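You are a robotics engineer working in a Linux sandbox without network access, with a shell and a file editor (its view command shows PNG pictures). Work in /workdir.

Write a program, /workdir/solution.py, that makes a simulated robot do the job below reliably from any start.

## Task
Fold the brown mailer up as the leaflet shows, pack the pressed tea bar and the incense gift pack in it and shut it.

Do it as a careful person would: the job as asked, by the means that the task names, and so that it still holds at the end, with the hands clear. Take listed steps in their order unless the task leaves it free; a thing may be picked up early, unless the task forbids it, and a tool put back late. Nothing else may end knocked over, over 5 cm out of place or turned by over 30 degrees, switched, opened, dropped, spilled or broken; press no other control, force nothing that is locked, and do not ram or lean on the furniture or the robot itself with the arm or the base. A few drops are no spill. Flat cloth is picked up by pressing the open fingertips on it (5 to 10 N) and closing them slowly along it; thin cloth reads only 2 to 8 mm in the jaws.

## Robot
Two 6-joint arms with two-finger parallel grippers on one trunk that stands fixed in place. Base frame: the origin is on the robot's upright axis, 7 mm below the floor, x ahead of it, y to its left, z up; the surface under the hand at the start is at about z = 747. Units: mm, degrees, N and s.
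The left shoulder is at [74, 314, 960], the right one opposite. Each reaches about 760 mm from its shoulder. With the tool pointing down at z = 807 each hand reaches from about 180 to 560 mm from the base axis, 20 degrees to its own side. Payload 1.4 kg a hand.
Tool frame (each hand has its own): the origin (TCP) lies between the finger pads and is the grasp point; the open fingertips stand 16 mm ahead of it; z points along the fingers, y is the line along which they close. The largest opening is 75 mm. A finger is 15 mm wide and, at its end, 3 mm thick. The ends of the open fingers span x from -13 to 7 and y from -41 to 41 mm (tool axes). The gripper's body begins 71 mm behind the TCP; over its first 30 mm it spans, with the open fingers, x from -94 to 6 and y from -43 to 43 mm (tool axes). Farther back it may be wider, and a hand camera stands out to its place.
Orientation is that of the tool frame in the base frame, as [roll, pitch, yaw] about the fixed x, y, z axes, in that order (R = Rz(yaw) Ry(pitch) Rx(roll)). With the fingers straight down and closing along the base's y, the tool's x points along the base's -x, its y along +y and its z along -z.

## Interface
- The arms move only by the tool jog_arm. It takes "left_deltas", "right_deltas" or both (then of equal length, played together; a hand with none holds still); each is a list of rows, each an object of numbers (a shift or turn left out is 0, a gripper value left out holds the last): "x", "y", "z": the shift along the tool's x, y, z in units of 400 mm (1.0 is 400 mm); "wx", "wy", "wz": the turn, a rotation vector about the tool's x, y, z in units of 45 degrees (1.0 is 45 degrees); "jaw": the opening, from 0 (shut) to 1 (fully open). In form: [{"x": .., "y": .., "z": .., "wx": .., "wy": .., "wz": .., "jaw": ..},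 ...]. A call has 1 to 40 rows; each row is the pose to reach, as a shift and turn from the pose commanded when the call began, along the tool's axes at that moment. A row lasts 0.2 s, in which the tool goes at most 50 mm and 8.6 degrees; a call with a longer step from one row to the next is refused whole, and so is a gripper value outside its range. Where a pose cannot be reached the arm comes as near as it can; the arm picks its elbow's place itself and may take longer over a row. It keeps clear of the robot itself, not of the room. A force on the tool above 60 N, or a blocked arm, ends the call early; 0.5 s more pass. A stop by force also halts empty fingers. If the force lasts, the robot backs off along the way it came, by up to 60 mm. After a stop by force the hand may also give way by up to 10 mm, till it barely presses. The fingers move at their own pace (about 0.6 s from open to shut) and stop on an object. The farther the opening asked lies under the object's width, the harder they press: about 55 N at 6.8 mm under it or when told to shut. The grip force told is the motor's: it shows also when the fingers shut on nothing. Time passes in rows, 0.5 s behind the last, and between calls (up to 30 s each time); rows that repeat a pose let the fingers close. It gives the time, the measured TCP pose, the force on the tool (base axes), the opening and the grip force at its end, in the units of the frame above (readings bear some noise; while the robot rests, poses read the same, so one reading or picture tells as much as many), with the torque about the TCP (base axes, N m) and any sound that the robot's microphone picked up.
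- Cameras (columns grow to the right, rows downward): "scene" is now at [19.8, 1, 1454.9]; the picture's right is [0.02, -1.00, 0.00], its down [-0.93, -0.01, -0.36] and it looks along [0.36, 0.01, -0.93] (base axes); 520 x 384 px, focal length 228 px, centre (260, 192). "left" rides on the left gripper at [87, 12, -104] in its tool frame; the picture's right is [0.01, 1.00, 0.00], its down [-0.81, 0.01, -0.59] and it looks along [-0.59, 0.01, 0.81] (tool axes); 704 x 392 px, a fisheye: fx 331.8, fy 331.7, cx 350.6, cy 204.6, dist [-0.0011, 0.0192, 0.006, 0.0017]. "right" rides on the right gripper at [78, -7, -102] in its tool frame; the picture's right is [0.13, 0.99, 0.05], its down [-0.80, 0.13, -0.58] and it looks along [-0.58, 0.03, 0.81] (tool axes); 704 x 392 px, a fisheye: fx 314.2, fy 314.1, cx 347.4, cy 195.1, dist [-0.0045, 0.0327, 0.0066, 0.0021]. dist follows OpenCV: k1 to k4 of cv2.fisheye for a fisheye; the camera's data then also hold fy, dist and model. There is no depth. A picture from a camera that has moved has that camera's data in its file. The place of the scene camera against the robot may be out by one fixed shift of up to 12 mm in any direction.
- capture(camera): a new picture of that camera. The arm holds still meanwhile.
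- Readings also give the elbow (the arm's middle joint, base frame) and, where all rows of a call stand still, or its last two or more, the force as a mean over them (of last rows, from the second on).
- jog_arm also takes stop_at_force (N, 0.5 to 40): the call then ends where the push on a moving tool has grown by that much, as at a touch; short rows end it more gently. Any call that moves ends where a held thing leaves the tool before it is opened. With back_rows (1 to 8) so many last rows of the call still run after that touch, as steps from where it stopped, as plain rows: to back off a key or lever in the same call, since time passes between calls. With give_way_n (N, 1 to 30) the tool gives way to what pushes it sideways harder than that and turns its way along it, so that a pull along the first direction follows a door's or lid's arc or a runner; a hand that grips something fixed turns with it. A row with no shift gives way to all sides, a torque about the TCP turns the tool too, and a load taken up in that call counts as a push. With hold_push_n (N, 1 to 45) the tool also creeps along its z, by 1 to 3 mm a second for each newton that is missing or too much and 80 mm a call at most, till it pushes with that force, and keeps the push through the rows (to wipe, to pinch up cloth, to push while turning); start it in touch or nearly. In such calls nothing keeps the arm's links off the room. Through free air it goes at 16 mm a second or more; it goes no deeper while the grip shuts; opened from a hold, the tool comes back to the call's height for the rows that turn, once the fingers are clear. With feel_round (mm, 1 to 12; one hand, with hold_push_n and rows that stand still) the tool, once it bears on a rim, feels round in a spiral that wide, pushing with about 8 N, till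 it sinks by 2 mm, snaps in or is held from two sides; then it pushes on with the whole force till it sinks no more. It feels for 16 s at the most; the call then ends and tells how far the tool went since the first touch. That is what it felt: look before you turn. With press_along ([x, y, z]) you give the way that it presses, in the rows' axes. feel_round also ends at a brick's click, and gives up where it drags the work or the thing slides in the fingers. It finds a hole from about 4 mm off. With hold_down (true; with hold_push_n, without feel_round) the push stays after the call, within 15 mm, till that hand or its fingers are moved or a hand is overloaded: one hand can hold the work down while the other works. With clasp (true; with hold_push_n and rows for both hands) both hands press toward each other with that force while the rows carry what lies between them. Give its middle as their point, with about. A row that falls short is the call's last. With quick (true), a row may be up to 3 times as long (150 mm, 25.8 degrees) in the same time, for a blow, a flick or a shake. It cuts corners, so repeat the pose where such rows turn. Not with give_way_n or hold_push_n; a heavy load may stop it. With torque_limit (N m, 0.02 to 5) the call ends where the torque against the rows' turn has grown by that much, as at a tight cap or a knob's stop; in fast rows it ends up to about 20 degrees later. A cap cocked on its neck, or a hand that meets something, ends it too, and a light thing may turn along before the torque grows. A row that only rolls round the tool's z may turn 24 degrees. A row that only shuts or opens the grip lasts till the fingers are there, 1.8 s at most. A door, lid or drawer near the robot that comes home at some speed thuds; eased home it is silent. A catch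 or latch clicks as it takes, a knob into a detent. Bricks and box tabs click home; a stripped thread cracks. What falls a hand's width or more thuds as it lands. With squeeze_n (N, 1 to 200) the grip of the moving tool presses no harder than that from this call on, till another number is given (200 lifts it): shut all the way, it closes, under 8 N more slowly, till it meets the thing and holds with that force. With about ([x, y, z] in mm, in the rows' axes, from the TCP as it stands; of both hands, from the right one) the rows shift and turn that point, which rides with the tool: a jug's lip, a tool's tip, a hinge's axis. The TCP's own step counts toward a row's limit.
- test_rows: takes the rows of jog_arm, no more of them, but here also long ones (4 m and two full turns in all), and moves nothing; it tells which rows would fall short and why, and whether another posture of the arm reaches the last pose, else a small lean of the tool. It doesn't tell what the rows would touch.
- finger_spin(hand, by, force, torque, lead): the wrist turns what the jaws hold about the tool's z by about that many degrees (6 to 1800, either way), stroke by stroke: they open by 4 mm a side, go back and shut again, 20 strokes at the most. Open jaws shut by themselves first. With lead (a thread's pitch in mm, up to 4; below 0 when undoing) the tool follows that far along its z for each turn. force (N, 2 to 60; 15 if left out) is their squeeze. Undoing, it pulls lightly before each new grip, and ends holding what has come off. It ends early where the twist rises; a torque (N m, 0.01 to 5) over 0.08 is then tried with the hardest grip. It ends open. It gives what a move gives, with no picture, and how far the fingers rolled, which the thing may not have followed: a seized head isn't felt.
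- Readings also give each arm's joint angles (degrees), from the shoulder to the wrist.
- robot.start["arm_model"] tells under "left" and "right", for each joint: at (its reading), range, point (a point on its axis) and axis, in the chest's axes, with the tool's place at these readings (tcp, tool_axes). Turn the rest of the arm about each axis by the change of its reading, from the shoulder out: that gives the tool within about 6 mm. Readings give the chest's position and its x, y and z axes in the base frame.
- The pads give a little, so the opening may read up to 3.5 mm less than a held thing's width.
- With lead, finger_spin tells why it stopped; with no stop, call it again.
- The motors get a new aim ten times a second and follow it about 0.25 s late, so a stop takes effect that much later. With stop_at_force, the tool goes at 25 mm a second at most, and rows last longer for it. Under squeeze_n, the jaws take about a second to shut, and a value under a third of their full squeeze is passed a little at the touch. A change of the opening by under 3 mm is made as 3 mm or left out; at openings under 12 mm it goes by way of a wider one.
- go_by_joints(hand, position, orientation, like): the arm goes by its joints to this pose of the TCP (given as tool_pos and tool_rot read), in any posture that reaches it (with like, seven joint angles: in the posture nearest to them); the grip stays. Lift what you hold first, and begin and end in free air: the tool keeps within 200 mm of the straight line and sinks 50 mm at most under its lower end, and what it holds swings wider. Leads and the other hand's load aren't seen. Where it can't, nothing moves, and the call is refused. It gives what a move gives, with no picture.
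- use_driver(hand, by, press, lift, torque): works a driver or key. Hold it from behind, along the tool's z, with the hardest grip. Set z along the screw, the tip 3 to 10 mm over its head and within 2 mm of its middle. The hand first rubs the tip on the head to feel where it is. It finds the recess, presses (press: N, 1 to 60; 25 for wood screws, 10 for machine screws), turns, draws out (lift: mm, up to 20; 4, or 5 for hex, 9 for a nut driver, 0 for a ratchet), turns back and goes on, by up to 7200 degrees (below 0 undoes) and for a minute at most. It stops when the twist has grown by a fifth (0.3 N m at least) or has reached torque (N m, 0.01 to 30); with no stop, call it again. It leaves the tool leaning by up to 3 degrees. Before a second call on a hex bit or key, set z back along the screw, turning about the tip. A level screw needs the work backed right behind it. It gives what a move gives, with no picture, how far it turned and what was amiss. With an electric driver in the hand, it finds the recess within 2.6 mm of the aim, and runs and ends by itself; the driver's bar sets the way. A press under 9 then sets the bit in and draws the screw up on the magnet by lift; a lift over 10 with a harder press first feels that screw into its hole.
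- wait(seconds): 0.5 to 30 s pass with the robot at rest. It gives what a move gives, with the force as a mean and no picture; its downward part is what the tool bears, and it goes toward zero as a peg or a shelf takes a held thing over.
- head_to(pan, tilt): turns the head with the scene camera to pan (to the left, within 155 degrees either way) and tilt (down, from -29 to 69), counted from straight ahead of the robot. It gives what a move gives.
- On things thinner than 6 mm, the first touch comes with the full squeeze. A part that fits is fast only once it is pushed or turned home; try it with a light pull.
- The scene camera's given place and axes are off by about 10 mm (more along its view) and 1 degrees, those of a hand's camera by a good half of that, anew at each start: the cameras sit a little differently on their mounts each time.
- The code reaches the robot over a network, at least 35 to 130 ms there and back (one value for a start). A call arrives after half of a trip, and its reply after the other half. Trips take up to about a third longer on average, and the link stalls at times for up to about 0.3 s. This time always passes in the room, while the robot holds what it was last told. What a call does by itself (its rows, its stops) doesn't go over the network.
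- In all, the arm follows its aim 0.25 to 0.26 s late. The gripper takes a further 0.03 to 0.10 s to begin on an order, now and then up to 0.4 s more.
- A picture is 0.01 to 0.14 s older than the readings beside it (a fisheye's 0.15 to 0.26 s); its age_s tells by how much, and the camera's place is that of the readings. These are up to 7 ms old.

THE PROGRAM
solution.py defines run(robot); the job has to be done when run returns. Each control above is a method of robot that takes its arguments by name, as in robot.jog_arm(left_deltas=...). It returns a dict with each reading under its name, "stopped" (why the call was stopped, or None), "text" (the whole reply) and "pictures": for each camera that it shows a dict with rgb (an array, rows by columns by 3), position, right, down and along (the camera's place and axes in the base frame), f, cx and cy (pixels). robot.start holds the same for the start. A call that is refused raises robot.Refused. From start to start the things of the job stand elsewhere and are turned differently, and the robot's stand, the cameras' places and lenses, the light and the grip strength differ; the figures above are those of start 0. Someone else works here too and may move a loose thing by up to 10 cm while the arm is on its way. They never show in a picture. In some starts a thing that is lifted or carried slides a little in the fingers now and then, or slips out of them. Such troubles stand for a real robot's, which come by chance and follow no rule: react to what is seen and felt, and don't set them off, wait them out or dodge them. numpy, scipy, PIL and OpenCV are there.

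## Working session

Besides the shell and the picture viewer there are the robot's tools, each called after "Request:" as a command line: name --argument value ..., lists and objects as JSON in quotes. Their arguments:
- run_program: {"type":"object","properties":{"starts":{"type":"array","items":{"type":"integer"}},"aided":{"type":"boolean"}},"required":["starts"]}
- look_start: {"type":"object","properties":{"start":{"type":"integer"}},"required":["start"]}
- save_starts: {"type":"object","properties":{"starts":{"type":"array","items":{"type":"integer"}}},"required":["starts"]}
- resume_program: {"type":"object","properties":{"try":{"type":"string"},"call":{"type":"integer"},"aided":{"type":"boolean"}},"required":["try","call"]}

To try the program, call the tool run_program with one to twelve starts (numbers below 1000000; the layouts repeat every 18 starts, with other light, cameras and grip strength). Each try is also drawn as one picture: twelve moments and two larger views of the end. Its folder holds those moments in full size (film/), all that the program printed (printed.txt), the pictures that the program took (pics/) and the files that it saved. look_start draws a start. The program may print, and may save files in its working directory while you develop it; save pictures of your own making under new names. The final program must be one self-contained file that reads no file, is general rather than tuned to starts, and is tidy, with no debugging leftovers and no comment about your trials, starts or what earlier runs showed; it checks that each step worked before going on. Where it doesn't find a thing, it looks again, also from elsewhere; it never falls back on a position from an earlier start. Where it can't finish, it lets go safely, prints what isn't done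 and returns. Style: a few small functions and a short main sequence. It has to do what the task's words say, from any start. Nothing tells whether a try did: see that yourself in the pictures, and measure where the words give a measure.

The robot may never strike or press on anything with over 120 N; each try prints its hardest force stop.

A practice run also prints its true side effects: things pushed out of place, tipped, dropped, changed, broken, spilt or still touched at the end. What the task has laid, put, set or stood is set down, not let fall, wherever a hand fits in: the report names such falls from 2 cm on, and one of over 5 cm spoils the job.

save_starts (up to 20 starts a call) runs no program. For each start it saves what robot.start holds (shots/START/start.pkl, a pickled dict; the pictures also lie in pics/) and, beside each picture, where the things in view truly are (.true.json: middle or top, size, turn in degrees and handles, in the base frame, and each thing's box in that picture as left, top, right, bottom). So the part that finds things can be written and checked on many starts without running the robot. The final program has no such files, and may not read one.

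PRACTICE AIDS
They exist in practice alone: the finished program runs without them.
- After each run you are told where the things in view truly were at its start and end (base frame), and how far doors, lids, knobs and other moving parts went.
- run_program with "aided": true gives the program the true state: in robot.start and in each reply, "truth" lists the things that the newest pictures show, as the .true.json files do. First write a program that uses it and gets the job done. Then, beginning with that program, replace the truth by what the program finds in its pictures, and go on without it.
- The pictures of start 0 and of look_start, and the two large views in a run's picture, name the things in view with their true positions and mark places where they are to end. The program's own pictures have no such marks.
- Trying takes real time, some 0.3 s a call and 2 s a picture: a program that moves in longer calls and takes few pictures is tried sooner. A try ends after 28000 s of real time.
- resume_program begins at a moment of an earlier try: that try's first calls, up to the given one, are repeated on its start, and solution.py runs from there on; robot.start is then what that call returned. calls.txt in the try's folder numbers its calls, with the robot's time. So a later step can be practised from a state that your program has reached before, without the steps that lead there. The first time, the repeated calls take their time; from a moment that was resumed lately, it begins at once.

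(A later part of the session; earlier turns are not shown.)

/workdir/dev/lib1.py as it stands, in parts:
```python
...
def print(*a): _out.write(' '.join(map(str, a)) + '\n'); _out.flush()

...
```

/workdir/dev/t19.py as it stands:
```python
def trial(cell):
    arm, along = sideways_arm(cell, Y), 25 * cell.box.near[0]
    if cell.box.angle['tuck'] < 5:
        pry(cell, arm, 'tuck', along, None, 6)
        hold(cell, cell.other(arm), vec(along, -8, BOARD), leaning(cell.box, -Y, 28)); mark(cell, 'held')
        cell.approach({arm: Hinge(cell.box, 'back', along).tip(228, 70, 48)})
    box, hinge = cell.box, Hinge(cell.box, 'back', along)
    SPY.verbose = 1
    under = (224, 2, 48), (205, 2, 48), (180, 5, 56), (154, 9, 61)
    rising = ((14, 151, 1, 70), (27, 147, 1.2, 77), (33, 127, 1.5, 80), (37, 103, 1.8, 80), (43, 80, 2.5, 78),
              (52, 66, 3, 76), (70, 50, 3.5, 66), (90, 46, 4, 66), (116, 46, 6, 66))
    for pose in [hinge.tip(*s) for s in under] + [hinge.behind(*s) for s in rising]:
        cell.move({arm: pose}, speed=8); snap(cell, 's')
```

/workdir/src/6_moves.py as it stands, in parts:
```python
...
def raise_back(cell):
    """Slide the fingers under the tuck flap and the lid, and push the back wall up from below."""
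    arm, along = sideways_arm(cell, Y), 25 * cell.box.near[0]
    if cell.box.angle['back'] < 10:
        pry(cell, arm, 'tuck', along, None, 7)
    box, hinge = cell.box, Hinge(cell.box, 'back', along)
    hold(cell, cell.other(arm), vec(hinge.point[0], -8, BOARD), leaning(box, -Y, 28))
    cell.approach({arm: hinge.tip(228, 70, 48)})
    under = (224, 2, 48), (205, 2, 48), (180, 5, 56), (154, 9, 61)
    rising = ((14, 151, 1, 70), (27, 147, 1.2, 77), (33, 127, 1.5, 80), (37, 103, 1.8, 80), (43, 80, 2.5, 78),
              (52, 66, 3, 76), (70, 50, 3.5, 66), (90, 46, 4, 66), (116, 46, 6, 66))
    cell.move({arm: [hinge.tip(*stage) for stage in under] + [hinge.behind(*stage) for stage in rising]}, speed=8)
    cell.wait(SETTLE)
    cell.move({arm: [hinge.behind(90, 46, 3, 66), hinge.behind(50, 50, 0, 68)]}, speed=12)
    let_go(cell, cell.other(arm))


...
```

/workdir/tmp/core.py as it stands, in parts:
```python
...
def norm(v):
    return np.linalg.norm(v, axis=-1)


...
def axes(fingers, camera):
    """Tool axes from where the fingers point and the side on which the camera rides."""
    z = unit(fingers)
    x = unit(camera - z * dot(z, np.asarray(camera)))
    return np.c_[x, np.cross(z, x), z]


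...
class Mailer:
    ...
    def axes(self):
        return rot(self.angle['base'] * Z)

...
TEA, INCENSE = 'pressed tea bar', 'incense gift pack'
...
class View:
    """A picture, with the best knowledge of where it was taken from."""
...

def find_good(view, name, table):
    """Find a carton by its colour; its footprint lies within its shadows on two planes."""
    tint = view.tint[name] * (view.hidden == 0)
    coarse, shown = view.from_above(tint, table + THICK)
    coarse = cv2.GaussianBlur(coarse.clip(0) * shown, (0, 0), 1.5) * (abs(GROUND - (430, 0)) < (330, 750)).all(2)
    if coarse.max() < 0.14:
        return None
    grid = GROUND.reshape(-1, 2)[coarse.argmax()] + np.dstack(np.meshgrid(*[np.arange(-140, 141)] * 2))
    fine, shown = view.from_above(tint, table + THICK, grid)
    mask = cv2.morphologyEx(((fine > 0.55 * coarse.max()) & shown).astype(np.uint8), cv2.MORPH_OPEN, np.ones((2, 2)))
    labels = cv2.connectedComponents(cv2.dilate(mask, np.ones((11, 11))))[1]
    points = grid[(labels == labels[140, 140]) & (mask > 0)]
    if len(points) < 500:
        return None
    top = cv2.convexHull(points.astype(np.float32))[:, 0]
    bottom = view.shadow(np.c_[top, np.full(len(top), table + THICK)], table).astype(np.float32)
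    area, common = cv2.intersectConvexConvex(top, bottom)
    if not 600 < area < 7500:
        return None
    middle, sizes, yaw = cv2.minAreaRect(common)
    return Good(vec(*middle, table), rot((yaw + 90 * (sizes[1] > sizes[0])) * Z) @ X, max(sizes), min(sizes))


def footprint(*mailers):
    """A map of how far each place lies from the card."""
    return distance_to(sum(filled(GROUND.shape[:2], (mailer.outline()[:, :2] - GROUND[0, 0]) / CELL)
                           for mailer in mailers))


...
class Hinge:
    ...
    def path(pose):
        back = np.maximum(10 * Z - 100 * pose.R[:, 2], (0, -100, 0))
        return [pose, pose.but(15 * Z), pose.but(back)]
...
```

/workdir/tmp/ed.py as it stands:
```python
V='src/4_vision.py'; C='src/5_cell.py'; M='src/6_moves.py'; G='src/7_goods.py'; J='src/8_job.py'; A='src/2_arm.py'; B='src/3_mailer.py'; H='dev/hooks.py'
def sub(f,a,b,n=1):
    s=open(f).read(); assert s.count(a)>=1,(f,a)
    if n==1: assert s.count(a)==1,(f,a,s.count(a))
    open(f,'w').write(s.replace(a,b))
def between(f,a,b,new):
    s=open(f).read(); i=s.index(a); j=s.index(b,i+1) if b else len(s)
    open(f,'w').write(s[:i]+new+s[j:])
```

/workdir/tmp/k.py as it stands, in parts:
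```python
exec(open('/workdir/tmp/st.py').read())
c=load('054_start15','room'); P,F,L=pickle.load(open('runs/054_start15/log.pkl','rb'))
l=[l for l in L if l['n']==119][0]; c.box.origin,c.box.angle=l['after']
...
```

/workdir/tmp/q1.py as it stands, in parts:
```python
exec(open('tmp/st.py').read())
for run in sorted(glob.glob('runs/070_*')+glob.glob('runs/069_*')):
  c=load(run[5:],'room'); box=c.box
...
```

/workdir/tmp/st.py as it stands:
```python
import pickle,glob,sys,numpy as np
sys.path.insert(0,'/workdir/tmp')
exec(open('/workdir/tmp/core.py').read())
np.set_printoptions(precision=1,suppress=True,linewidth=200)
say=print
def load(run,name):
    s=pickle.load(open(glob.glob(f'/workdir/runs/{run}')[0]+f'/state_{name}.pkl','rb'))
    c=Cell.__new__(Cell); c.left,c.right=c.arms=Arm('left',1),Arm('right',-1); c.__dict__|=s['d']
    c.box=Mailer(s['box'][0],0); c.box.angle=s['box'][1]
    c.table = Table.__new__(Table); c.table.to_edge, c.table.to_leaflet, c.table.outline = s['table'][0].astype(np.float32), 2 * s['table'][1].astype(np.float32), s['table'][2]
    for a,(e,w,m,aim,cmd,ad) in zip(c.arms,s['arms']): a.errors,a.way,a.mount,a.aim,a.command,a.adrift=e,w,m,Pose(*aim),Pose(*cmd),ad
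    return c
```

Request:
resume_program --try "067_start34" --call 223 --aided true

```text
start 34: the program ran to its end; ended at 487 s after 27 calls; force stops 0; side effects: gift mailer is still touched; gift mailer back is still touched; gift mailer flap is still touched; picture: runs/071_start34/film.png
truly, at the start (base frame, mm): brown mailer middle [481.0, -144.0, 743.0], turned -88.0 degrees; pressed tea bar middle [489.0, -467.0, 750.0], turned 70.0 degrees; brown mailer inside top [485.0, -144.0, 745.0], turned -88.0 degrees; incense gift pack middle [410.0, 185.0, 750.0], turned 140.0 degrees; brown mailer left front ear middle [395.0, -28.0, 743.0], turned to -0.0 degrees (shut 90.0, open 0.0); brown mailer front wall middle [397.0, -147.0, 743.0], turned to 0.0 degrees (shut 90.0, open 0.0); brown mailer left wall top middle [476.0, 16.0, 743.0], turned to 0.0 degrees (shut 90.0, open 0.0); brown mailer left inner wall middle [475.0, 49.0, 743.0], turned to 0.0 degrees (shut 90.0, open 0.0); brown mailer left outer wall middle [477.0, -16.0, 743.0], turned to -0.0 degrees (shut 90.0, open 0.0); brown mailer left back ear middle [559.0, -24.0, 743.0], turned to 0.0 degrees (shut 90.0, open 0.0); brown mailer right front ear middle [402.0, -265.0, 743.0], turned to -0.0 degrees (shut 90.0, open 0.0); brown mailer back wall middle [564.0, -142.0, 743.0], turned to -0.0 degrees (shut 90.0, open 0.0); brown mailer right outer wall middle [484.0, -272.0, 743.0], turned to -0.0 degrees (shut 90.0, open 0.0); brown mailer right inner wall middle [486.0, -337.0, 743.0], turned to 0.0 degrees (shut 90.0, open 0.0); brown mailer left lid wing middle [644.0, -31.0, 743.0], turned to 0.0 degrees (shut 90.0, open 0.0); brown mailer right wall top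 middle [485.0, -305.0, 743.0], turned to 0.0 degrees (shut 90.0, open 0.0)
truly, at the end (base frame, mm): brown mailer middle [414.0, -48.0, 743.0], turned -1.0 degrees; pressed tea bar middle [364.0, -480.0, 750.0], turned 0.0 degrees; brown mailer inside top [414.0, -44.0, 745.0], turned -1.0 degrees; incense gift pack middle [388.0, 407.0, 750.0], turned -179.0 degrees; brown mailer back wall middle [415.0, -4.0, 771.0], turned to 110.7 degrees (shut 90.0, open 0.0); brown mailer front wall middle [413.0, -109.0, 771.0], turned to 76.1 degrees (shut 90.0, open 0.0); brown mailer lid middle [415.0, -32.0, 848.0], turned to -0.8 degrees (shut 90.0, open 0.0); brown mailer left back ear middle [297.0, -1.0, 769.0], turned to 0.1 degrees (shut 90.0, open 0.0); brown mailer left front ear middle [295.0, -106.0, 770.0], turned to -1.1 degrees (shut 90.0, open 0.0); brown mailer left outer wall middle [286.0, -45.0, 743.0], turned to 0.1 degrees (shut 90.0, open 0.0); brown mailer left lid wing middle [306.0, -31.0, 848.0], turned to 1.3 degrees (shut 90.0, open 0.0); brown mailer left wall top middle [253.0, -44.0, 743.0], turned to -0.0 degrees (shut 90.0, open 0.0); brown mailer right back ear middle [534.0, -6.0, 769.0], turned to 0.1 degrees (shut 90.0, open 0.0); brown mailer tuck flap middle [414.0, -67.0, 917.0], turned to 19.7 degrees (shut 90.0, open 0.0); brown mailer right front ear middle [532.0, -111.0, 770.0], turned to -1.1 degrees (shut 90.0, open 0.0); brown mailer right lid wing middle [523.0, -35.0, 848.0], turned to 0.2 degrees (shut 90.0, open 0.0)
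truly, parts that move: brown mailer left front ear turns from 90 (shut) to 0 (open) degrees: -0 at the start, -1.1 to -0 on the way, -1.1 at the end; brown mailer front wall turns from 90 (shut) to 0 (open) degrees: 0 at the start, 0 to 76.1 on the way, 76.1 at the end; brown mailer left wall top turns from 90 (shut) to 0 (open) degrees: 0 at the start, 0 to 0 on the way, -0 at the end; brown mailer left inner wall turns from 90 (shut) to 0 (open) degrees: 0 at the start, 0 to 0 on the way, -0 at the end; brown mailer left outer wall turns from 90 (shut) to 0 (open) degrees: -0 at the start, -0 to 0.1 on the way, 0.1 at the end; brown mailer left back ear turns from 90 (shut) to 0 (open) degrees: 0 at the start, 0 to 0.1 on the way, 0.1 at the end; brown mailer right front ear turns from 90 (shut) to 0 (open) degrees: -0 at the start, -1.1 to -0 on the way, -1.1 at the end; brown mailer back wall turns from 90 (shut) to 0 (open) degrees: -0 at the start, -0 to 110.7 on the way, 110.7 at the end
```

```bash
cd /workdir && cat runs/071_start34/out.txt | cut -c1-120; cat runs/068_start34/out.txt | cut -c1-120; ./mk t19 070_start38 side
```

```text
225 l[-28.5 278.    1.7] F[-2  0  2] g0.0/44 | 
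227 l[-26.5 261.3   2.8] F[2 2 0] g0.0/45 | 
229 l[-22.7 239.1   2.4] F[-3  1  2] g0.0/44 | Tk=24 Lid=3 B=2
231 l[-21.8 218.4   6.9] F[0 3 1] g0.0/44 | Tk=27 Lid=4 B=5 M(414, -47, 743, -1, 0)
232 | Lid=5
233 l[-24.7 202.7  33.8] F[-2 -1  1] g0.0/45 | Tk=20 Lid=7 B=10
235 l[-23.4 189.8  61.6] F[ 0  0 -4] g0.0/45 | Lid=11 B=19
237 l[-24.5 164.8  66.7] F[ 2  3 -3] g0.0/45 | B=26
239 l[-24.6 140.4  60.4] F[ 3  3 -2] g0.0/45 | Lid=9 B=32 M(414, -48, 743, -1, 0)
241 l[-26.1 117.2  56.6] F[1 3 0] g0.0/45 | Lid=7 B=41
243 l[-27.4  99.1  53.1] F[ 2  3 -3] g0.0/45 | Lid=4 B=50
245 l[-23.8  73.6  52.4] F[ 1  4 -2] g0.0/44 | B=68 Lid=1
247 l[-22.   55.1  51.5] F[0 3 0] g0.0/45 | B=87
249 l[-26.4  36.4  40.1] F[-2  5  3] g0.0/44 | B=111 Lid=-1
250 | Tk=20
END 250 | true F=76 B=111 Tk=20
226 l[-23.2 238.8   3. ] F[-3  0  1] g0.0/44 | Tk=24 Lid=3 B=2
228 l[-25.5 223.2   2.8] F[0 2 1] g0.0/44 | Lid=5 B=4
230 l[-26.6 209.    4.6] F[0 1 0] g0.0/44 | Tk=27 Lid=6 B=6
232 l[-24.5 193.3  35.3] F[-3  1  1] g0.0/45 | Tk=20 Lid=9 B=12
234 l[-24.3 168.3  41.5] F[ 1  4 -2] g0.0/45 | Lid=11 B=17
236 l[-24.  151.1  44. ] F[ 2  5 -3] g0.0/45 | Lid=10 B=22
238 l[-23.9 134.   46.7] F[ 1  5 -3] g0.0/44 | Lid=8 B=30
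240 l[-25.  116.4  56.6] F[ 1  4 -4] g0.0/45 | Lid=6 B=43
242 l[-25.9  99.6  56.8] F[ 1  4 -3] g0.0/44 | Lid=4 B=54
244 l[-23.4  72.3  54. ] F[-1  3 -1] g0.0/45 | B=75 Lid=1
246 l[-22.8  54.   55.2] F[-1  4  3] g0.0/44 | B=93
248 l[-22.8  36.4  43.2] F[0 7 2] g0.0/45 | B=114 Lid=-4 Tk=18
END 249 | true F=76 B=114 Lid=-4 Tk=18
resume 070_start38 178
```

Request:
resume_program --try "070_start38" --call 178 --aided true

```text
start 38: the program ran to its end; ended at 417 s after 49 calls; force stops 0; side effects: gift mailer is still touched; gift mailer back is still touched; gift mailer flap is still touched; picture: runs/072_start38/film.png
truly, at the start (base frame, mm): brown mailer middle [444.0, -54.0, 750.0], turned -170.0 degrees; pressed tea bar middle [344.0, 205.0, 757.0], turned -137.0 degrees; brown mailer inside top [444.0, -58.0, 751.0], turned -170.0 degrees; incense gift pack middle [316.0, -364.0, 757.0], turned -124.0 degrees; brown mailer right back ear middle [340.0, -154.0, 750.0], turned to 0.0 degrees (shut 90.0, open 0.0); brown mailer right lid wing middle [364.0, -235.0, 750.0], turned to 0.0 degrees (shut 90.0, open 0.0); brown mailer right front ear middle [313.0, 8.0, 750.0], turned to -0.0 degrees (shut 90.0, open 0.0); brown mailer right outer wall middle [317.0, -75.0, 750.0], turned to -0.0 degrees (shut 90.0, open 0.0); brown mailer back wall middle [458.0, -136.0, 750.0], turned to -0.0 degrees (shut 90.0, open 0.0); brown mailer right wall top middle [285.0, -80.0, 750.0], turned to 0.0 degrees (shut 90.0, open 0.0); brown mailer lid middle [471.0, -217.0, 750.0], turned to -0.0 degrees (shut 90.0, open 0.0); brown mailer front wall middle [430.0, 29.0, 750.0], turned to 0.0 degrees (shut 90.0, open 0.0); brown mailer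 right inner wall middle [253.0, -86.0, 750.0], turned to 0.0 degrees (shut 90.0, open 0.0); brown mailer tuck flap middle [484.0, -294.0, 750.0], turned to -0.0 degrees (shut 90.0, open 0.0); brown mailer left front ear middle [547.0, 47.0, 750.0], turned to -0.0 degrees (shut 90.0, open 0.0); brown mailer left lid wing middle [578.0, -199.0, 750.0], turned to 0.0 degrees (shut 90.0, open 0.0)
truly, at the end (base frame, mm): brown mailer middle [390.0, 35.0, 750.0], turned -179.0 degrees; pressed tea bar middle [391.0, 400.0, 757.0], turned -180.0 degrees; brown mailer inside top [390.0, 31.0, 751.0], turned -179.0 degrees; incense gift pack middle [373.0, -458.0, 757.0], turned 180.0 degrees; brown mailer back wall middle [391.0, -8.0, 777.0], turned to 113.4 degrees (shut 90.0, open 0.0); brown mailer front wall middle [389.0, 95.0, 778.0], turned to 77.8 degrees (shut 90.0, open 0.0); brown mailer lid middle [390.0, 22.0, 853.0], turned to -3.1 degrees (shut 90.0, open 0.0); brown mailer right back ear middle [272.0, -10.0, 776.0], turned to 0.7 degrees (shut 90.0, open 0.0); brown mailer right front ear middle [270.0, 93.0, 777.0], turned to -1.3 degrees (shut 90.0, open 0.0); brown mailer right outer wall middle [262.0, 32.0, 750.0], turned to 0.1 degrees (shut 90.0, open 0.0); brown mailer right lid wing middle [281.0, 21.0, 854.0], turned to 0.7 degrees (shut 90.0, open 0.0); brown mailer right wall top middle [229.0, 32.0, 750.0], turned to 0.0 degrees (shut 90.0, open 0.0); brown mailer left back ear middle [509.0, -6.0, 776.0], turned to 0.2 degrees (shut 90.0, open 0.0); brown mailer tuck flap middle [389.0, 53.0, 925.0], turned to 7.7 degrees (shut 90.0, open 0.0); brown mailer left lid wing middle [498.0, 25.0, 854.0], turned to 0.2 degrees (shut 90.0,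 open 0.0); brown mailer left front ear middle [507.0, 97.0, 777.0], turned to -1.3 degrees (shut 90.0, open 0.0)
truly, parts that move: brown mailer right back ear turns from 90 (shut) to 0 (open) degrees: 0 at the start, 0 to 0.7 on the way, 0.7 at the end; brown mailer right lid wing turns from 90 (shut) to 0 (open) degrees: 0 at the start, 0 to 0.7 on the way, 0.7 at the end; brown mailer right front ear turns from 90 (shut) to 0 (open) degrees: -0 at the start, -1.4 to -0 on the way, -1.3 at the end; brown mailer right outer wall turns from 90 (shut) to 0 (open) degrees: -0 at the start, -0 to 0.7 on the way, 0.1 at the end; brown mailer back wall turns from 90 (shut) to 0 (open) degrees: -0 at the start, -0 to 113.4 on the way, 113.4 at the end; brown mailer right wall top turns from 90 (shut) to 0 (open) degrees: 0 at the start, 0 to 0 on the way, 0 at the end; brown mailer lid turns from 90 (shut) to 0 (open) degrees: -0 at the start, -3.1 to 11.3 on the way, -3.1 at the end; brown mailer front wall turns from 90 (shut) to 0 (open) degrees: 0 at the start, 0 to 135 on the way, 77.8 at the end
```

```bash
cd /workdir && cat runs/072_start38/out.txt | cut -c1-120
```

```text
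  glance 439 [-0.7  0.   0. ] -178.8 ('Tk', 7, 9)
MARK held 199
202 r[ 27.5 277.4   2.4] F[-1  0  0] g0.0/42 | 
204 r[ 26.5 269.5   0.4] F[0 9 3] g0.0/42 | 
206 r[ 25.3 267.3  -0.4] F[ 6 16  9] g0.0/42 | 
208 r[ 25.4 264.6  -0.5] F[ 6 32 15] g0.0/41 | 
210 r[ 25.3 203.8  34. ] F[ 2 -1  0] g0.0/42 | Tk=12 Lid=9 B=11 M(390, 35, 750, -179, 0)
212 r[ 23.5 190.2  62.3] F[-1  2 -2] g0.0/41 | Tk=9 Lid=11 B=19
214 r[ 25.  165.1  66.6] F[-1  3 -2] g0.0/42 | Lid=11 B=27
216 r[ 24.9 141.3  59.9] F[-1  4 -3] g0.0/42 | Lid=9 B=32
218 r[ 26.4 117.7  55.2] F[-1  4  0] g0.0/41 | Lid=6 B=42
220 r[26.8 99.1 54.4] F[-2  4 -2] g0.0/41 | Lid=4 B=53
222 r[23.2 73.8 54.9] F[0 4 0] g0.0/41 | B=73 Lid=1
224 r[23.7 56.5 48.2] F[1 4 2] g0.0/42 | B=90
226 r[24.4 38.3 40.8] F[2 7 4] g0.0/42 | B=113 Lid=-3 Tk=8
END 227 | true F=78 B=113 Lid=-3 Tk=8
```

```bash
cd /workdir && sed -i 's/under = (224, 2, 48), (205, 2, 48), (180, 5, 56), (154, 9, 61)/under = (224, 2, 50), (207, 2, 54), (201, 24, 67), (180, 18, 65), (154, 14, 64)/' dev/t19.py src/6_moves.py && ./mk t19 072_start38 held
```

```text
resume 072_start38 199
```

Request:
resume_program --try "072_start38" --call 199 --aided true

```text
start 38: the program ran to its end; ended at 417 s after 29 calls; force stops 0; side effects: gift mailer is still touched; gift mailer back is still touched; gift mailer flap is still touched; picture: runs/073_start38/film.png
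truly, at the start (base frame, mm): brown mailer middle [444.0, -54.0, 750.0], turned -170.0 degrees; pressed tea bar middle [344.0, 205.0, 757.0], turned -137.0 degrees; brown mailer inside top [444.0, -58.0, 751.0], turned -170.0 degrees; incense gift pack middle [316.0, -364.0, 757.0], turned -124.0 degrees; brown mailer right back ear middle [340.0, -154.0, 750.0], turned to 0.0 degrees (shut 90.0, open 0.0); brown mailer right lid wing middle [364.0, -235.0, 750.0], turned to 0.0 degrees (shut 90.0, open 0.0); brown mailer right front ear middle [313.0, 8.0, 750.0], turned to -0.0 degrees (shut 90.0, open 0.0); brown mailer right outer wall middle [317.0, -75.0, 750.0], turned to -0.0 degrees (shut 90.0, open 0.0); brown mailer back wall middle [458.0, -136.0, 750.0], turned to -0.0 degrees (shut 90.0, open 0.0); brown mailer right wall top middle [285.0, -80.0, 750.0], turned to 0.0 degrees (shut 90.0, open 0.0); brown mailer lid middle [471.0, -217.0, 750.0], turned to -0.0 degrees (shut 90.0, open 0.0); brown mailer front wall middle [430.0, 29.0, 750.0], turned to 0.0 degrees (shut 90.0, open 0.0); brown mailer right inner wall middle [253.0, -86.0, 750.0], turned to 0.0 degrees (shut 90.0, open 0.0); brown mailer tuck flap middle [484.0, -294.0, 750.0], turned to -0.0 degrees (shut 90.0, open 0.0); brown mailer left front ear middle [547.0, 47.0, 750.0], turned to -0.0 degrees (shut 90.0, open 0.0); brown mailer left lid wing middle [578.0, -199.0, 750.0], turned to 0.0 degrees (shut 90.0, open 0.0)
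truly, at the end (base frame, mm): brown mailer middle [390.0, 34.0, 750.0], turned -179.0 degrees; pressed tea bar middle [391.0, 400.0, 757.0], turned -180.0 degrees; incense gift pack middle [373.0, -458.0, 757.0], turned 180.0 degrees; brown mailer back wall middle [390.0, -8.0, 777.0], turned to 113.9 degrees (shut 90.0, open 0.0); brown mailer front wall middle [388.0, 94.0, 778.0], turned to 77.8 degrees (shut 90.0, open 0.0); brown mailer lid middle [390.0, 21.0, 853.0], turned to -4.5 degrees (shut 90.0, open 0.0); brown mailer right back ear middle [272.0, -11.0, 776.0], turned to 0.7 degrees (shut 90.0, open 0.0); brown mailer right front ear middle [270.0, 92.0, 777.0], turned to -1.3 degrees (shut 90.0, open 0.0); brown mailer right outer wall middle [262.0, 32.0, 750.0], turned to 0.2 degrees (shut 90.0, open 0.0); brown mailer right lid wing middle [281.0, 20.0, 854.0], turned to 0.7 degrees (shut 90.0, open 0.0); brown mailer right wall top middle [229.0, 31.0, 750.0], turned to 0.0 degrees (shut 90.0, open 0.0); brown mailer left back ear middle [509.0, -7.0, 776.0], turned to 0.2 degrees (shut 90.0, open 0.0); brown mailer tuck flap middle [389.0, 52.0, 925.0], turned to 11.6 degrees (shut 90.0, open 0.0); brown mailer left lid wing middle [498.0, 23.0, 854.0], turned to 0.2 degrees (shut 90.0, open 0.0); brown mailer left front ear middle [507.0, 96.0, 777.0], turned to -1.3 degrees (shut 90.0, open 0.0); brown mailer left outer wall middle [517.0, 36.0, 750.0], turned to 0.0 degrees (shut 90.0, open 0.0)
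truly, parts that move: brown mailer right back ear turns from 90 (shut) to 0 (open) degrees: 0 at the start, 0 to 0.7 on the way, 0.7 at the end; brown mailer right lid wing turns from 90 (shut) to 0 (open) degrees: 0 at the start, 0 to 0.7 on the way, 0.7 at the end; brown mailer right front ear turns from 90 (shut) to 0 (open) degrees: -0 at the start, -1.4 to -0 on the way, -1.3 at the end; brown mailer right outer wall turns from 90 (shut) to 0 (open) degrees: -0 at the start, -0 to 0.2 on the way, 0.2 at the end; brown mailer back wall turns from 90 (shut) to 0 (open) degrees: -0 at the start, -0 to 113.9 on the way, 113.9 at the end; brown mailer right wall top turns from 90 (shut) to 0 (open) degrees: 0 at the start, 0 to 0 on the way, 0 at the end; brown mailer lid turns from 90 (shut) to 0 (open) degrees: -0 at the start, -4.5 to 11.1 on the way, -4.5 at the end; brown mailer front wall turns from 90 (shut) to 0 (open) degrees: 0 at the start, 0 to 80.2 on the way, 77.8 at the end
```

```bash
cd /workdir && cat runs/073_start38/out.txt | cut -c1-120
```

```text
201 r[ 24.8 277.9   3.5] F[ 2 -1  0] g0.0/41 | 
203 r[ 23.9 268.9   0. ] F[-1  6  3] g0.0/42 | 
205 r[ 22.9 259.6  22. ] F[0 1 0] g0.0/42 | B=4 Lid=4
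207 r[ 25.9 237.8  16.2] F[-1  3 -1] g0.0/42 | Tk=10 Lid=5 B=6
209 r[ 25.4 223.8  14.7] F[ 1 14  2] g0.0/42 | Tk=35 Lid=8 B=-0
211 r[ 25.4 203.9  36.2] F[2 1 0] g0.0/41 | Tk=20 Lid=9 B=10
213 r[ 23.4 189.2  62.4] F[ 1  1 -1] g0.0/41 | Tk=14 Lid=11 B=20
215 r[ 25.2 166.   67.8] F[ 0  2 -1] g0.0/42 | B=27
217 r[ 24.4 141.5  60.7] F[ 0  3 -3] g0.0/41 | Lid=9 B=33
219 r[ 26.4 118.3  56.6] F[1 3 0] g0.0/42 | Lid=6 B=43
221 r[ 26.7 100.1  53.6] F[ 0  3 -3] g0.0/42 | Lid=3 B=52
223 r[23.1 73.6 54.9] F[-1  3 -2] g0.0/42 | B=74 Lid=1
225 r[24.5 57.5 47.4] F[0 3 0] g0.0/42 | B=90
227 r[24.6 39.1 40.4] F[2 6 4] g0.0/41 | B=114 Lid=-4 Tk=12
END 228 | true F=78 B=114 Lid=-4 Tk=12
```

```bash
cd /workdir && python3 - <<'E'
import sys; sys.path.insert(0,'tmp')
from ed import *
for f in (M,'dev/t19.py'):
    sub(f,"    under = (224, 2, 50), (207, 2, 54), (201, 24, 67), (180, 18, 65), (154, 14, 64)\n","    up, lean = (28, 72) if box.angle['tuck'] < 16 else (9, 61)\n    under = (224, 2, 50), (207, 2, 54), (201, up + 4, lean), (154, up, lean)\n")
    sub(f,"(14, 151, 1, 70)","(14, 151, 1, 72)")
sub('dev/t19.py',"(154, up, lean)","(180, up+2, lean), (165,up+1,lean), (154, up, lean)")
E
./mk t19 072_start38 held
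```

```text
resume 072_start38 199
```

Request:
resume_program --try "072_start38" --call 199 --aided true

```text
start 38: the program ran to its end; ended at 417 s after 31 calls; force stops 0; side effects: gift mailer is still touched; gift mailer back is still touched; gift mailer flap is still touched; picture: runs/074_start38/film.png
truly, at the start (base frame, mm): brown mailer middle [444.0, -54.0, 750.0], turned -170.0 degrees; pressed tea bar middle [344.0, 205.0, 757.0], turned -137.0 degrees; brown mailer inside top [444.0, -58.0, 751.0], turned -170.0 degrees; incense gift pack middle [316.0, -364.0, 757.0], turned -124.0 degrees; brown mailer right back ear middle [340.0, -154.0, 750.0], turned to 0.0 degrees (shut 90.0, open 0.0); brown mailer right lid wing middle [364.0, -235.0, 750.0], turned to 0.0 degrees (shut 90.0, open 0.0); brown mailer right front ear middle [313.0, 8.0, 750.0], turned to -0.0 degrees (shut 90.0, open 0.0); brown mailer right outer wall middle [317.0, -75.0, 750.0], turned to -0.0 degrees (shut 90.0, open 0.0); brown mailer back wall middle [458.0, -136.0, 750.0], turned to -0.0 degrees (shut 90.0, open 0.0); brown mailer right wall top middle [285.0, -80.0, 750.0], turned to 0.0 degrees (shut 90.0, open 0.0); brown mailer lid middle [471.0, -217.0, 750.0], turned to -0.0 degrees (shut 90.0, open 0.0); brown mailer front wall middle [430.0, 29.0, 750.0], turned to 0.0 degrees (shut 90.0, open 0.0); brown mailer right inner wall middle [253.0, -86.0, 750.0], turned to 0.0 degrees (shut 90.0, open 0.0); brown mailer tuck flap middle [484.0, -294.0, 750.0], turned to -0.0 degrees (shut 90.0, open 0.0); brown mailer left front ear middle [547.0, 47.0, 750.0], turned to -0.0 degrees (shut 90.0, open 0.0); brown mailer left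 lid wing middle [578.0, -199.0, 750.0], turned to 0.0 degrees (shut 90.0, open 0.0)
truly, at the end (base frame, mm): brown mailer middle [390.0, 34.0, 750.0], turned -179.0 degrees; pressed tea bar middle [391.0, 400.0, 757.0], turned -180.0 degrees; brown mailer inside top [390.0, 30.0, 751.0], turned -179.0 degrees; incense gift pack middle [373.0, -458.0, 757.0], turned 180.0 degrees; brown mailer back wall middle [390.0, -8.0, 777.0], turned to 114.8 degrees (shut 90.0, open 0.0); brown mailer front wall middle [388.0, 94.0, 778.0], turned to 77.8 degrees (shut 90.0, open 0.0); brown mailer lid middle [390.0, 23.0, 853.0], turned to -4.4 degrees (shut 90.0, open 0.0); brown mailer right back ear middle [272.0, -10.0, 775.0], turned to 0.7 degrees (shut 90.0, open 0.0); brown mailer right front ear middle [270.0, 92.0, 777.0], turned to -1.3 degrees (shut 90.0, open 0.0); brown mailer right outer wall middle [262.0, 32.0, 750.0], turned to 0.2 degrees (shut 90.0, open 0.0); brown mailer right lid wing middle [281.0, 21.0, 853.0], turned to 0.7 degrees (shut 90.0, open 0.0); brown mailer right wall top middle [229.0, 31.0, 750.0], turned to 0.0 degrees (shut 90.0, open 0.0); brown mailer left back ear middle [509.0, -6.0, 775.0], turned to 0.2 degrees (shut 90.0, open 0.0); brown mailer tuck flap middle [389.0, 53.0, 925.0], turned to 7.2 degrees (shut 90.0, open 0.0); brown mailer left lid wing middle [498.0, 25.0, 853.0], turned to 0.2 degrees (shut 90.0, open 0.0); brown mailer right inner wall middle [196.0, 30.0, 750.0], turned to 0.0 degrees (shut 90.0, open 0.0)
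truly, parts that move: brown mailer right back ear turns from 90 (shut) to 0 (open) degrees: 0 at the start, 0 to 0.7 on the way, 0.7 at the end; brown mailer right lid wing turns from 90 (shut) to 0 (open) degrees: 0 at the start, 0 to 0.7 on the way, 0.7 at the end; brown mailer right front ear turns from 90 (shut) to 0 (open) degrees: -0 at the start, -1.3 to -0 on the way, -1.3 at the end; brown mailer right outer wall turns from 90 (shut) to 0 (open) degrees: -0 at the start, -0 to 0.2 on the way, 0.2 at the end; brown mailer back wall turns from 90 (shut) to 0 (open) degrees: -0 at the start, -0 to 114.8 on the way, 114.8 at the end; brown mailer right wall top turns from 90 (shut) to 0 (open) degrees: 0 at the start, 0 to 0 on the way, 0 at the end; brown mailer lid turns from 90 (shut) to 0 (open) degrees: -0 at the start, -4.4 to 11.1 on the way, -4.4 at the end; brown mailer front wall turns from 90 (shut) to 0 (open) degrees: 0 at the start, 0 to 77.8 on the way, 77.8 at the end
```

```bash
cd /workdir && cat runs/074_start38/out.txt | cut -c1-120
```

```text
201 r[ 24.8 277.6   3.5] F[ 3 -2  1] g0.0/41 | 
203 r[ 23.7 268.9   0.1] F[-1  5  2] g0.0/42 | 
205 r[ 23.5 257.8  29.9] F[ 1 -1  1] g0.0/42 | B=5 Lid=5
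207 r[ 27.  237.1  27.6] F[-1  3 -2] g0.0/42 | Tk=10 Lid=6 B=7
209 r[ 25.9 223.1  26.7] F[-1  2 -2] g0.0/41 | Tk=10 Lid=7 B=8
211 r[ 26.4 211.1  25.8] F[-1  2 -1] g0.0/41 | Lid=8 B=9
213 r[ 26.1 202.6  35.8] F[-2  3 -2] g0.0/41 | Lid=10 B=11
215 r[ 27.7 189.1  63.8] F[ 1 -1 -1] g0.0/42 | Tk=9 Lid=11 B=20
217 r[ 26.4 165.3  67.1] F[ 1  2 -2] g0.0/41 | B=27
219 r[ 24.6 141.6  60.4] F[-1  4 -3] g0.0/42 | Lid=9 B=33
221 r[ 26.2 116.7  55.8] F[ 0  3 -2] g0.0/41 | Lid=6 B=43
223 r[26.7 99.4 54.3] F[-1  4 -2] g0.0/41 | Lid=3 B=53
225 r[24.6 73.3 55. ] F[2 4 0] g0.0/42 | B=74 Lid=1
227 r[22.5 56.7 48.6] F[-1  5  1] g0.0/42 | B=91
229 r[25.8 38.3 40.4] F[2 7 4] g0.0/41 | B=115 Lid=-4 Tk=7
END 230 | true F=78 B=115 Lid=-4 Tk=7
```

```bash
cd /workdir && ./mk full && cat > tmp/q2.py <<'E'
exec(open('tmp/st.py').read())
import inspect,re as _re
src=open('tmp/core.py').read(); f0=src[src.index('def find_good'):src.index('def footprint')]
F={}
for th in (0.55,0.45,0.35):
    exec(f0.replace('0.55',str(th))); F[th]=find_good
for run in sorted(glob.glob('runs/070_*')+glob.glob('runs/069_*')+glob.glob('runs/066_*')):
    P=pickle.load(open(run+'/log.pkl','rb'))[0]; z=pickle.load(open(run+'/state_cal.pkl','rb'))['box'][0][2]
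    R={TEA:[],INCENSE:[]}
    for i,(n,cam,p) in enumerate(P):
        if cam=='scene' or n<42 or (P[i-1][1]!='scene' and P[i-1][1]!=cam) or (i+1<len(P) and P[i+1][1] not in('scene',cam)): continue
        v=View(p); t=v.eye+v.axes[:,2]*(z-v.eye[2])/v.axes[2,2]
        for name in R:
            g=F[0.55](v,name,z)
            if g and norm(g.middle-t)<75: R[name].append([(lambda g:(g.length,g.width) if g else (0,0))(F[th](v,name,z)) for th in F])
    print(run[5:],*[f'{name[:3]} {len(r)} '+' '.join('%.0f-%.0f/%.0f-%.0f'%(a[:,0].min(),a[:,0].max(),a[:,1].min(),a[:,1].max()) for a in np.array(r).transpose(1,0,2)) for name,r in R.items() if r],sep=' | ')
E
python3 tmp/q2.py
```

```text
066_start25 | pre 6 88-92/39-44 89-93/39-46 89-93/40-46 | inc 7 69-125/30-32 69-125/30-33 69-127/30-47
066_start27 | pre 6 93-96/15-45 94-96/15-50 94-97/16-50 | inc 2 122-127/32-33 123-127/32-33 123-128/33-36
066_start30 | pre 2 80-81/37-38 81-81/38-42 81-82/40-42 | inc 2 102-105/26-27 102-106/26-27 102-106/28-29
066_start31 | pre 5 86-88/43-45 87-89/45-45 87-89/45-45 | inc 5 123-131/32-40 124-131/34-40 124-132/36-46
066_start32 | pre 6 78-87/25-41 78-87/25-44 78-89/25-50 | inc 8 67-116/30-33 106-116/30-34 107-117/31-35
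066_start34 | pre 2 88-94/43-46 88-93/44-49 88-94/46-50 | inc 2 114-115/32-33 115-115/33-34 115-115/34-35
069_start30 | pre 7 80-82/37-40 80-84/38-41 81-84/39-42 | inc 6 102-115/26-31 102-115/26-31 102-116/28-32
069_start33 | pre 6 82-88/33-42 83-87/33-43 83-88/39-43 | inc 4 118-130/31-34 118-130/32-34 119-131/32-35
069_start34 | pre 8 81-94/36-46 81-93/36-49 82-94/37-49 | inc 4 114-114/31-34 114-115/32-37 115-115/34-37
069_start48 | pre 7 80-86/35-41 80-88/38-47 81-88/41-47 | inc 4 102-106/26-26 102-107/26-27 102-108/26-30
069_start51 | pre 6 79-88/29-38 79-89/29-38 80-90/32-42 | inc 4 118-130/30-34 118-130/33-35 119-131/33-37
069_start52 | pre 5 78-81/31-40 77-81/32-42 78-81/33-42 | inc 4 106-109/29-30 106-110/29-32 106-110/31-32
070_start36 | pre 3 88-88/42-43 88-89/43-45 88-89/46-46 | inc 14 77-115/28-30 111-117/29-30 112-118/29-35
070_start37 | pre 7 81-92/37-44 82-92/37-44 82-92/40-44 | inc 4 109-114/30-31 109-114/30-31 109-115/30-38
070_start38 | pre 6 83-92/23-41 84-92/23-44 83-92/23-45 | inc 4 110-112/28-30 111-113/29-31 111-114/31-32
070_start39 | pre 4 98-101/44-49 98-103/46-52 98-103/50-55 | inc 4 114-117/30-32 115-118/31-33 115-119/32-41
070_start40 | pre 5 85-88/37-45 85-88/40-46 85-89/43-55 | inc 4 105-107/28-29 106-108/28-29 107-109/28-29
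070_start41 | pre 6 91-95/42-44 92-96/44-47 92-96/44-47 | inc 4 110-116/29-34 110-116/29-34 111-116/29-35
070_start42 | pre 3 81-97/39-49 81-97/39-49 81-97/39-49 | inc 4 111-115/30-33 111-115/32-34 111-116/33-36
070_start43 | pre 3 82-93/37-43 82-93/41-43 83-93/44-47 | inc 6 120-127/31-34 121-127/31-37 121-128/31-37
070_start44 | pre 5 96-103/36-52 97-103/36-52 97-103/36-53 | inc 4 110-117/28-31 110-118/30-31 110-118/31-39
070_start45 | pre 6 93-101/44-49 94-101/45-50 94-102/45-52 | inc 3 117-125/30-32 118-125/31-32 118-126/32-33
```

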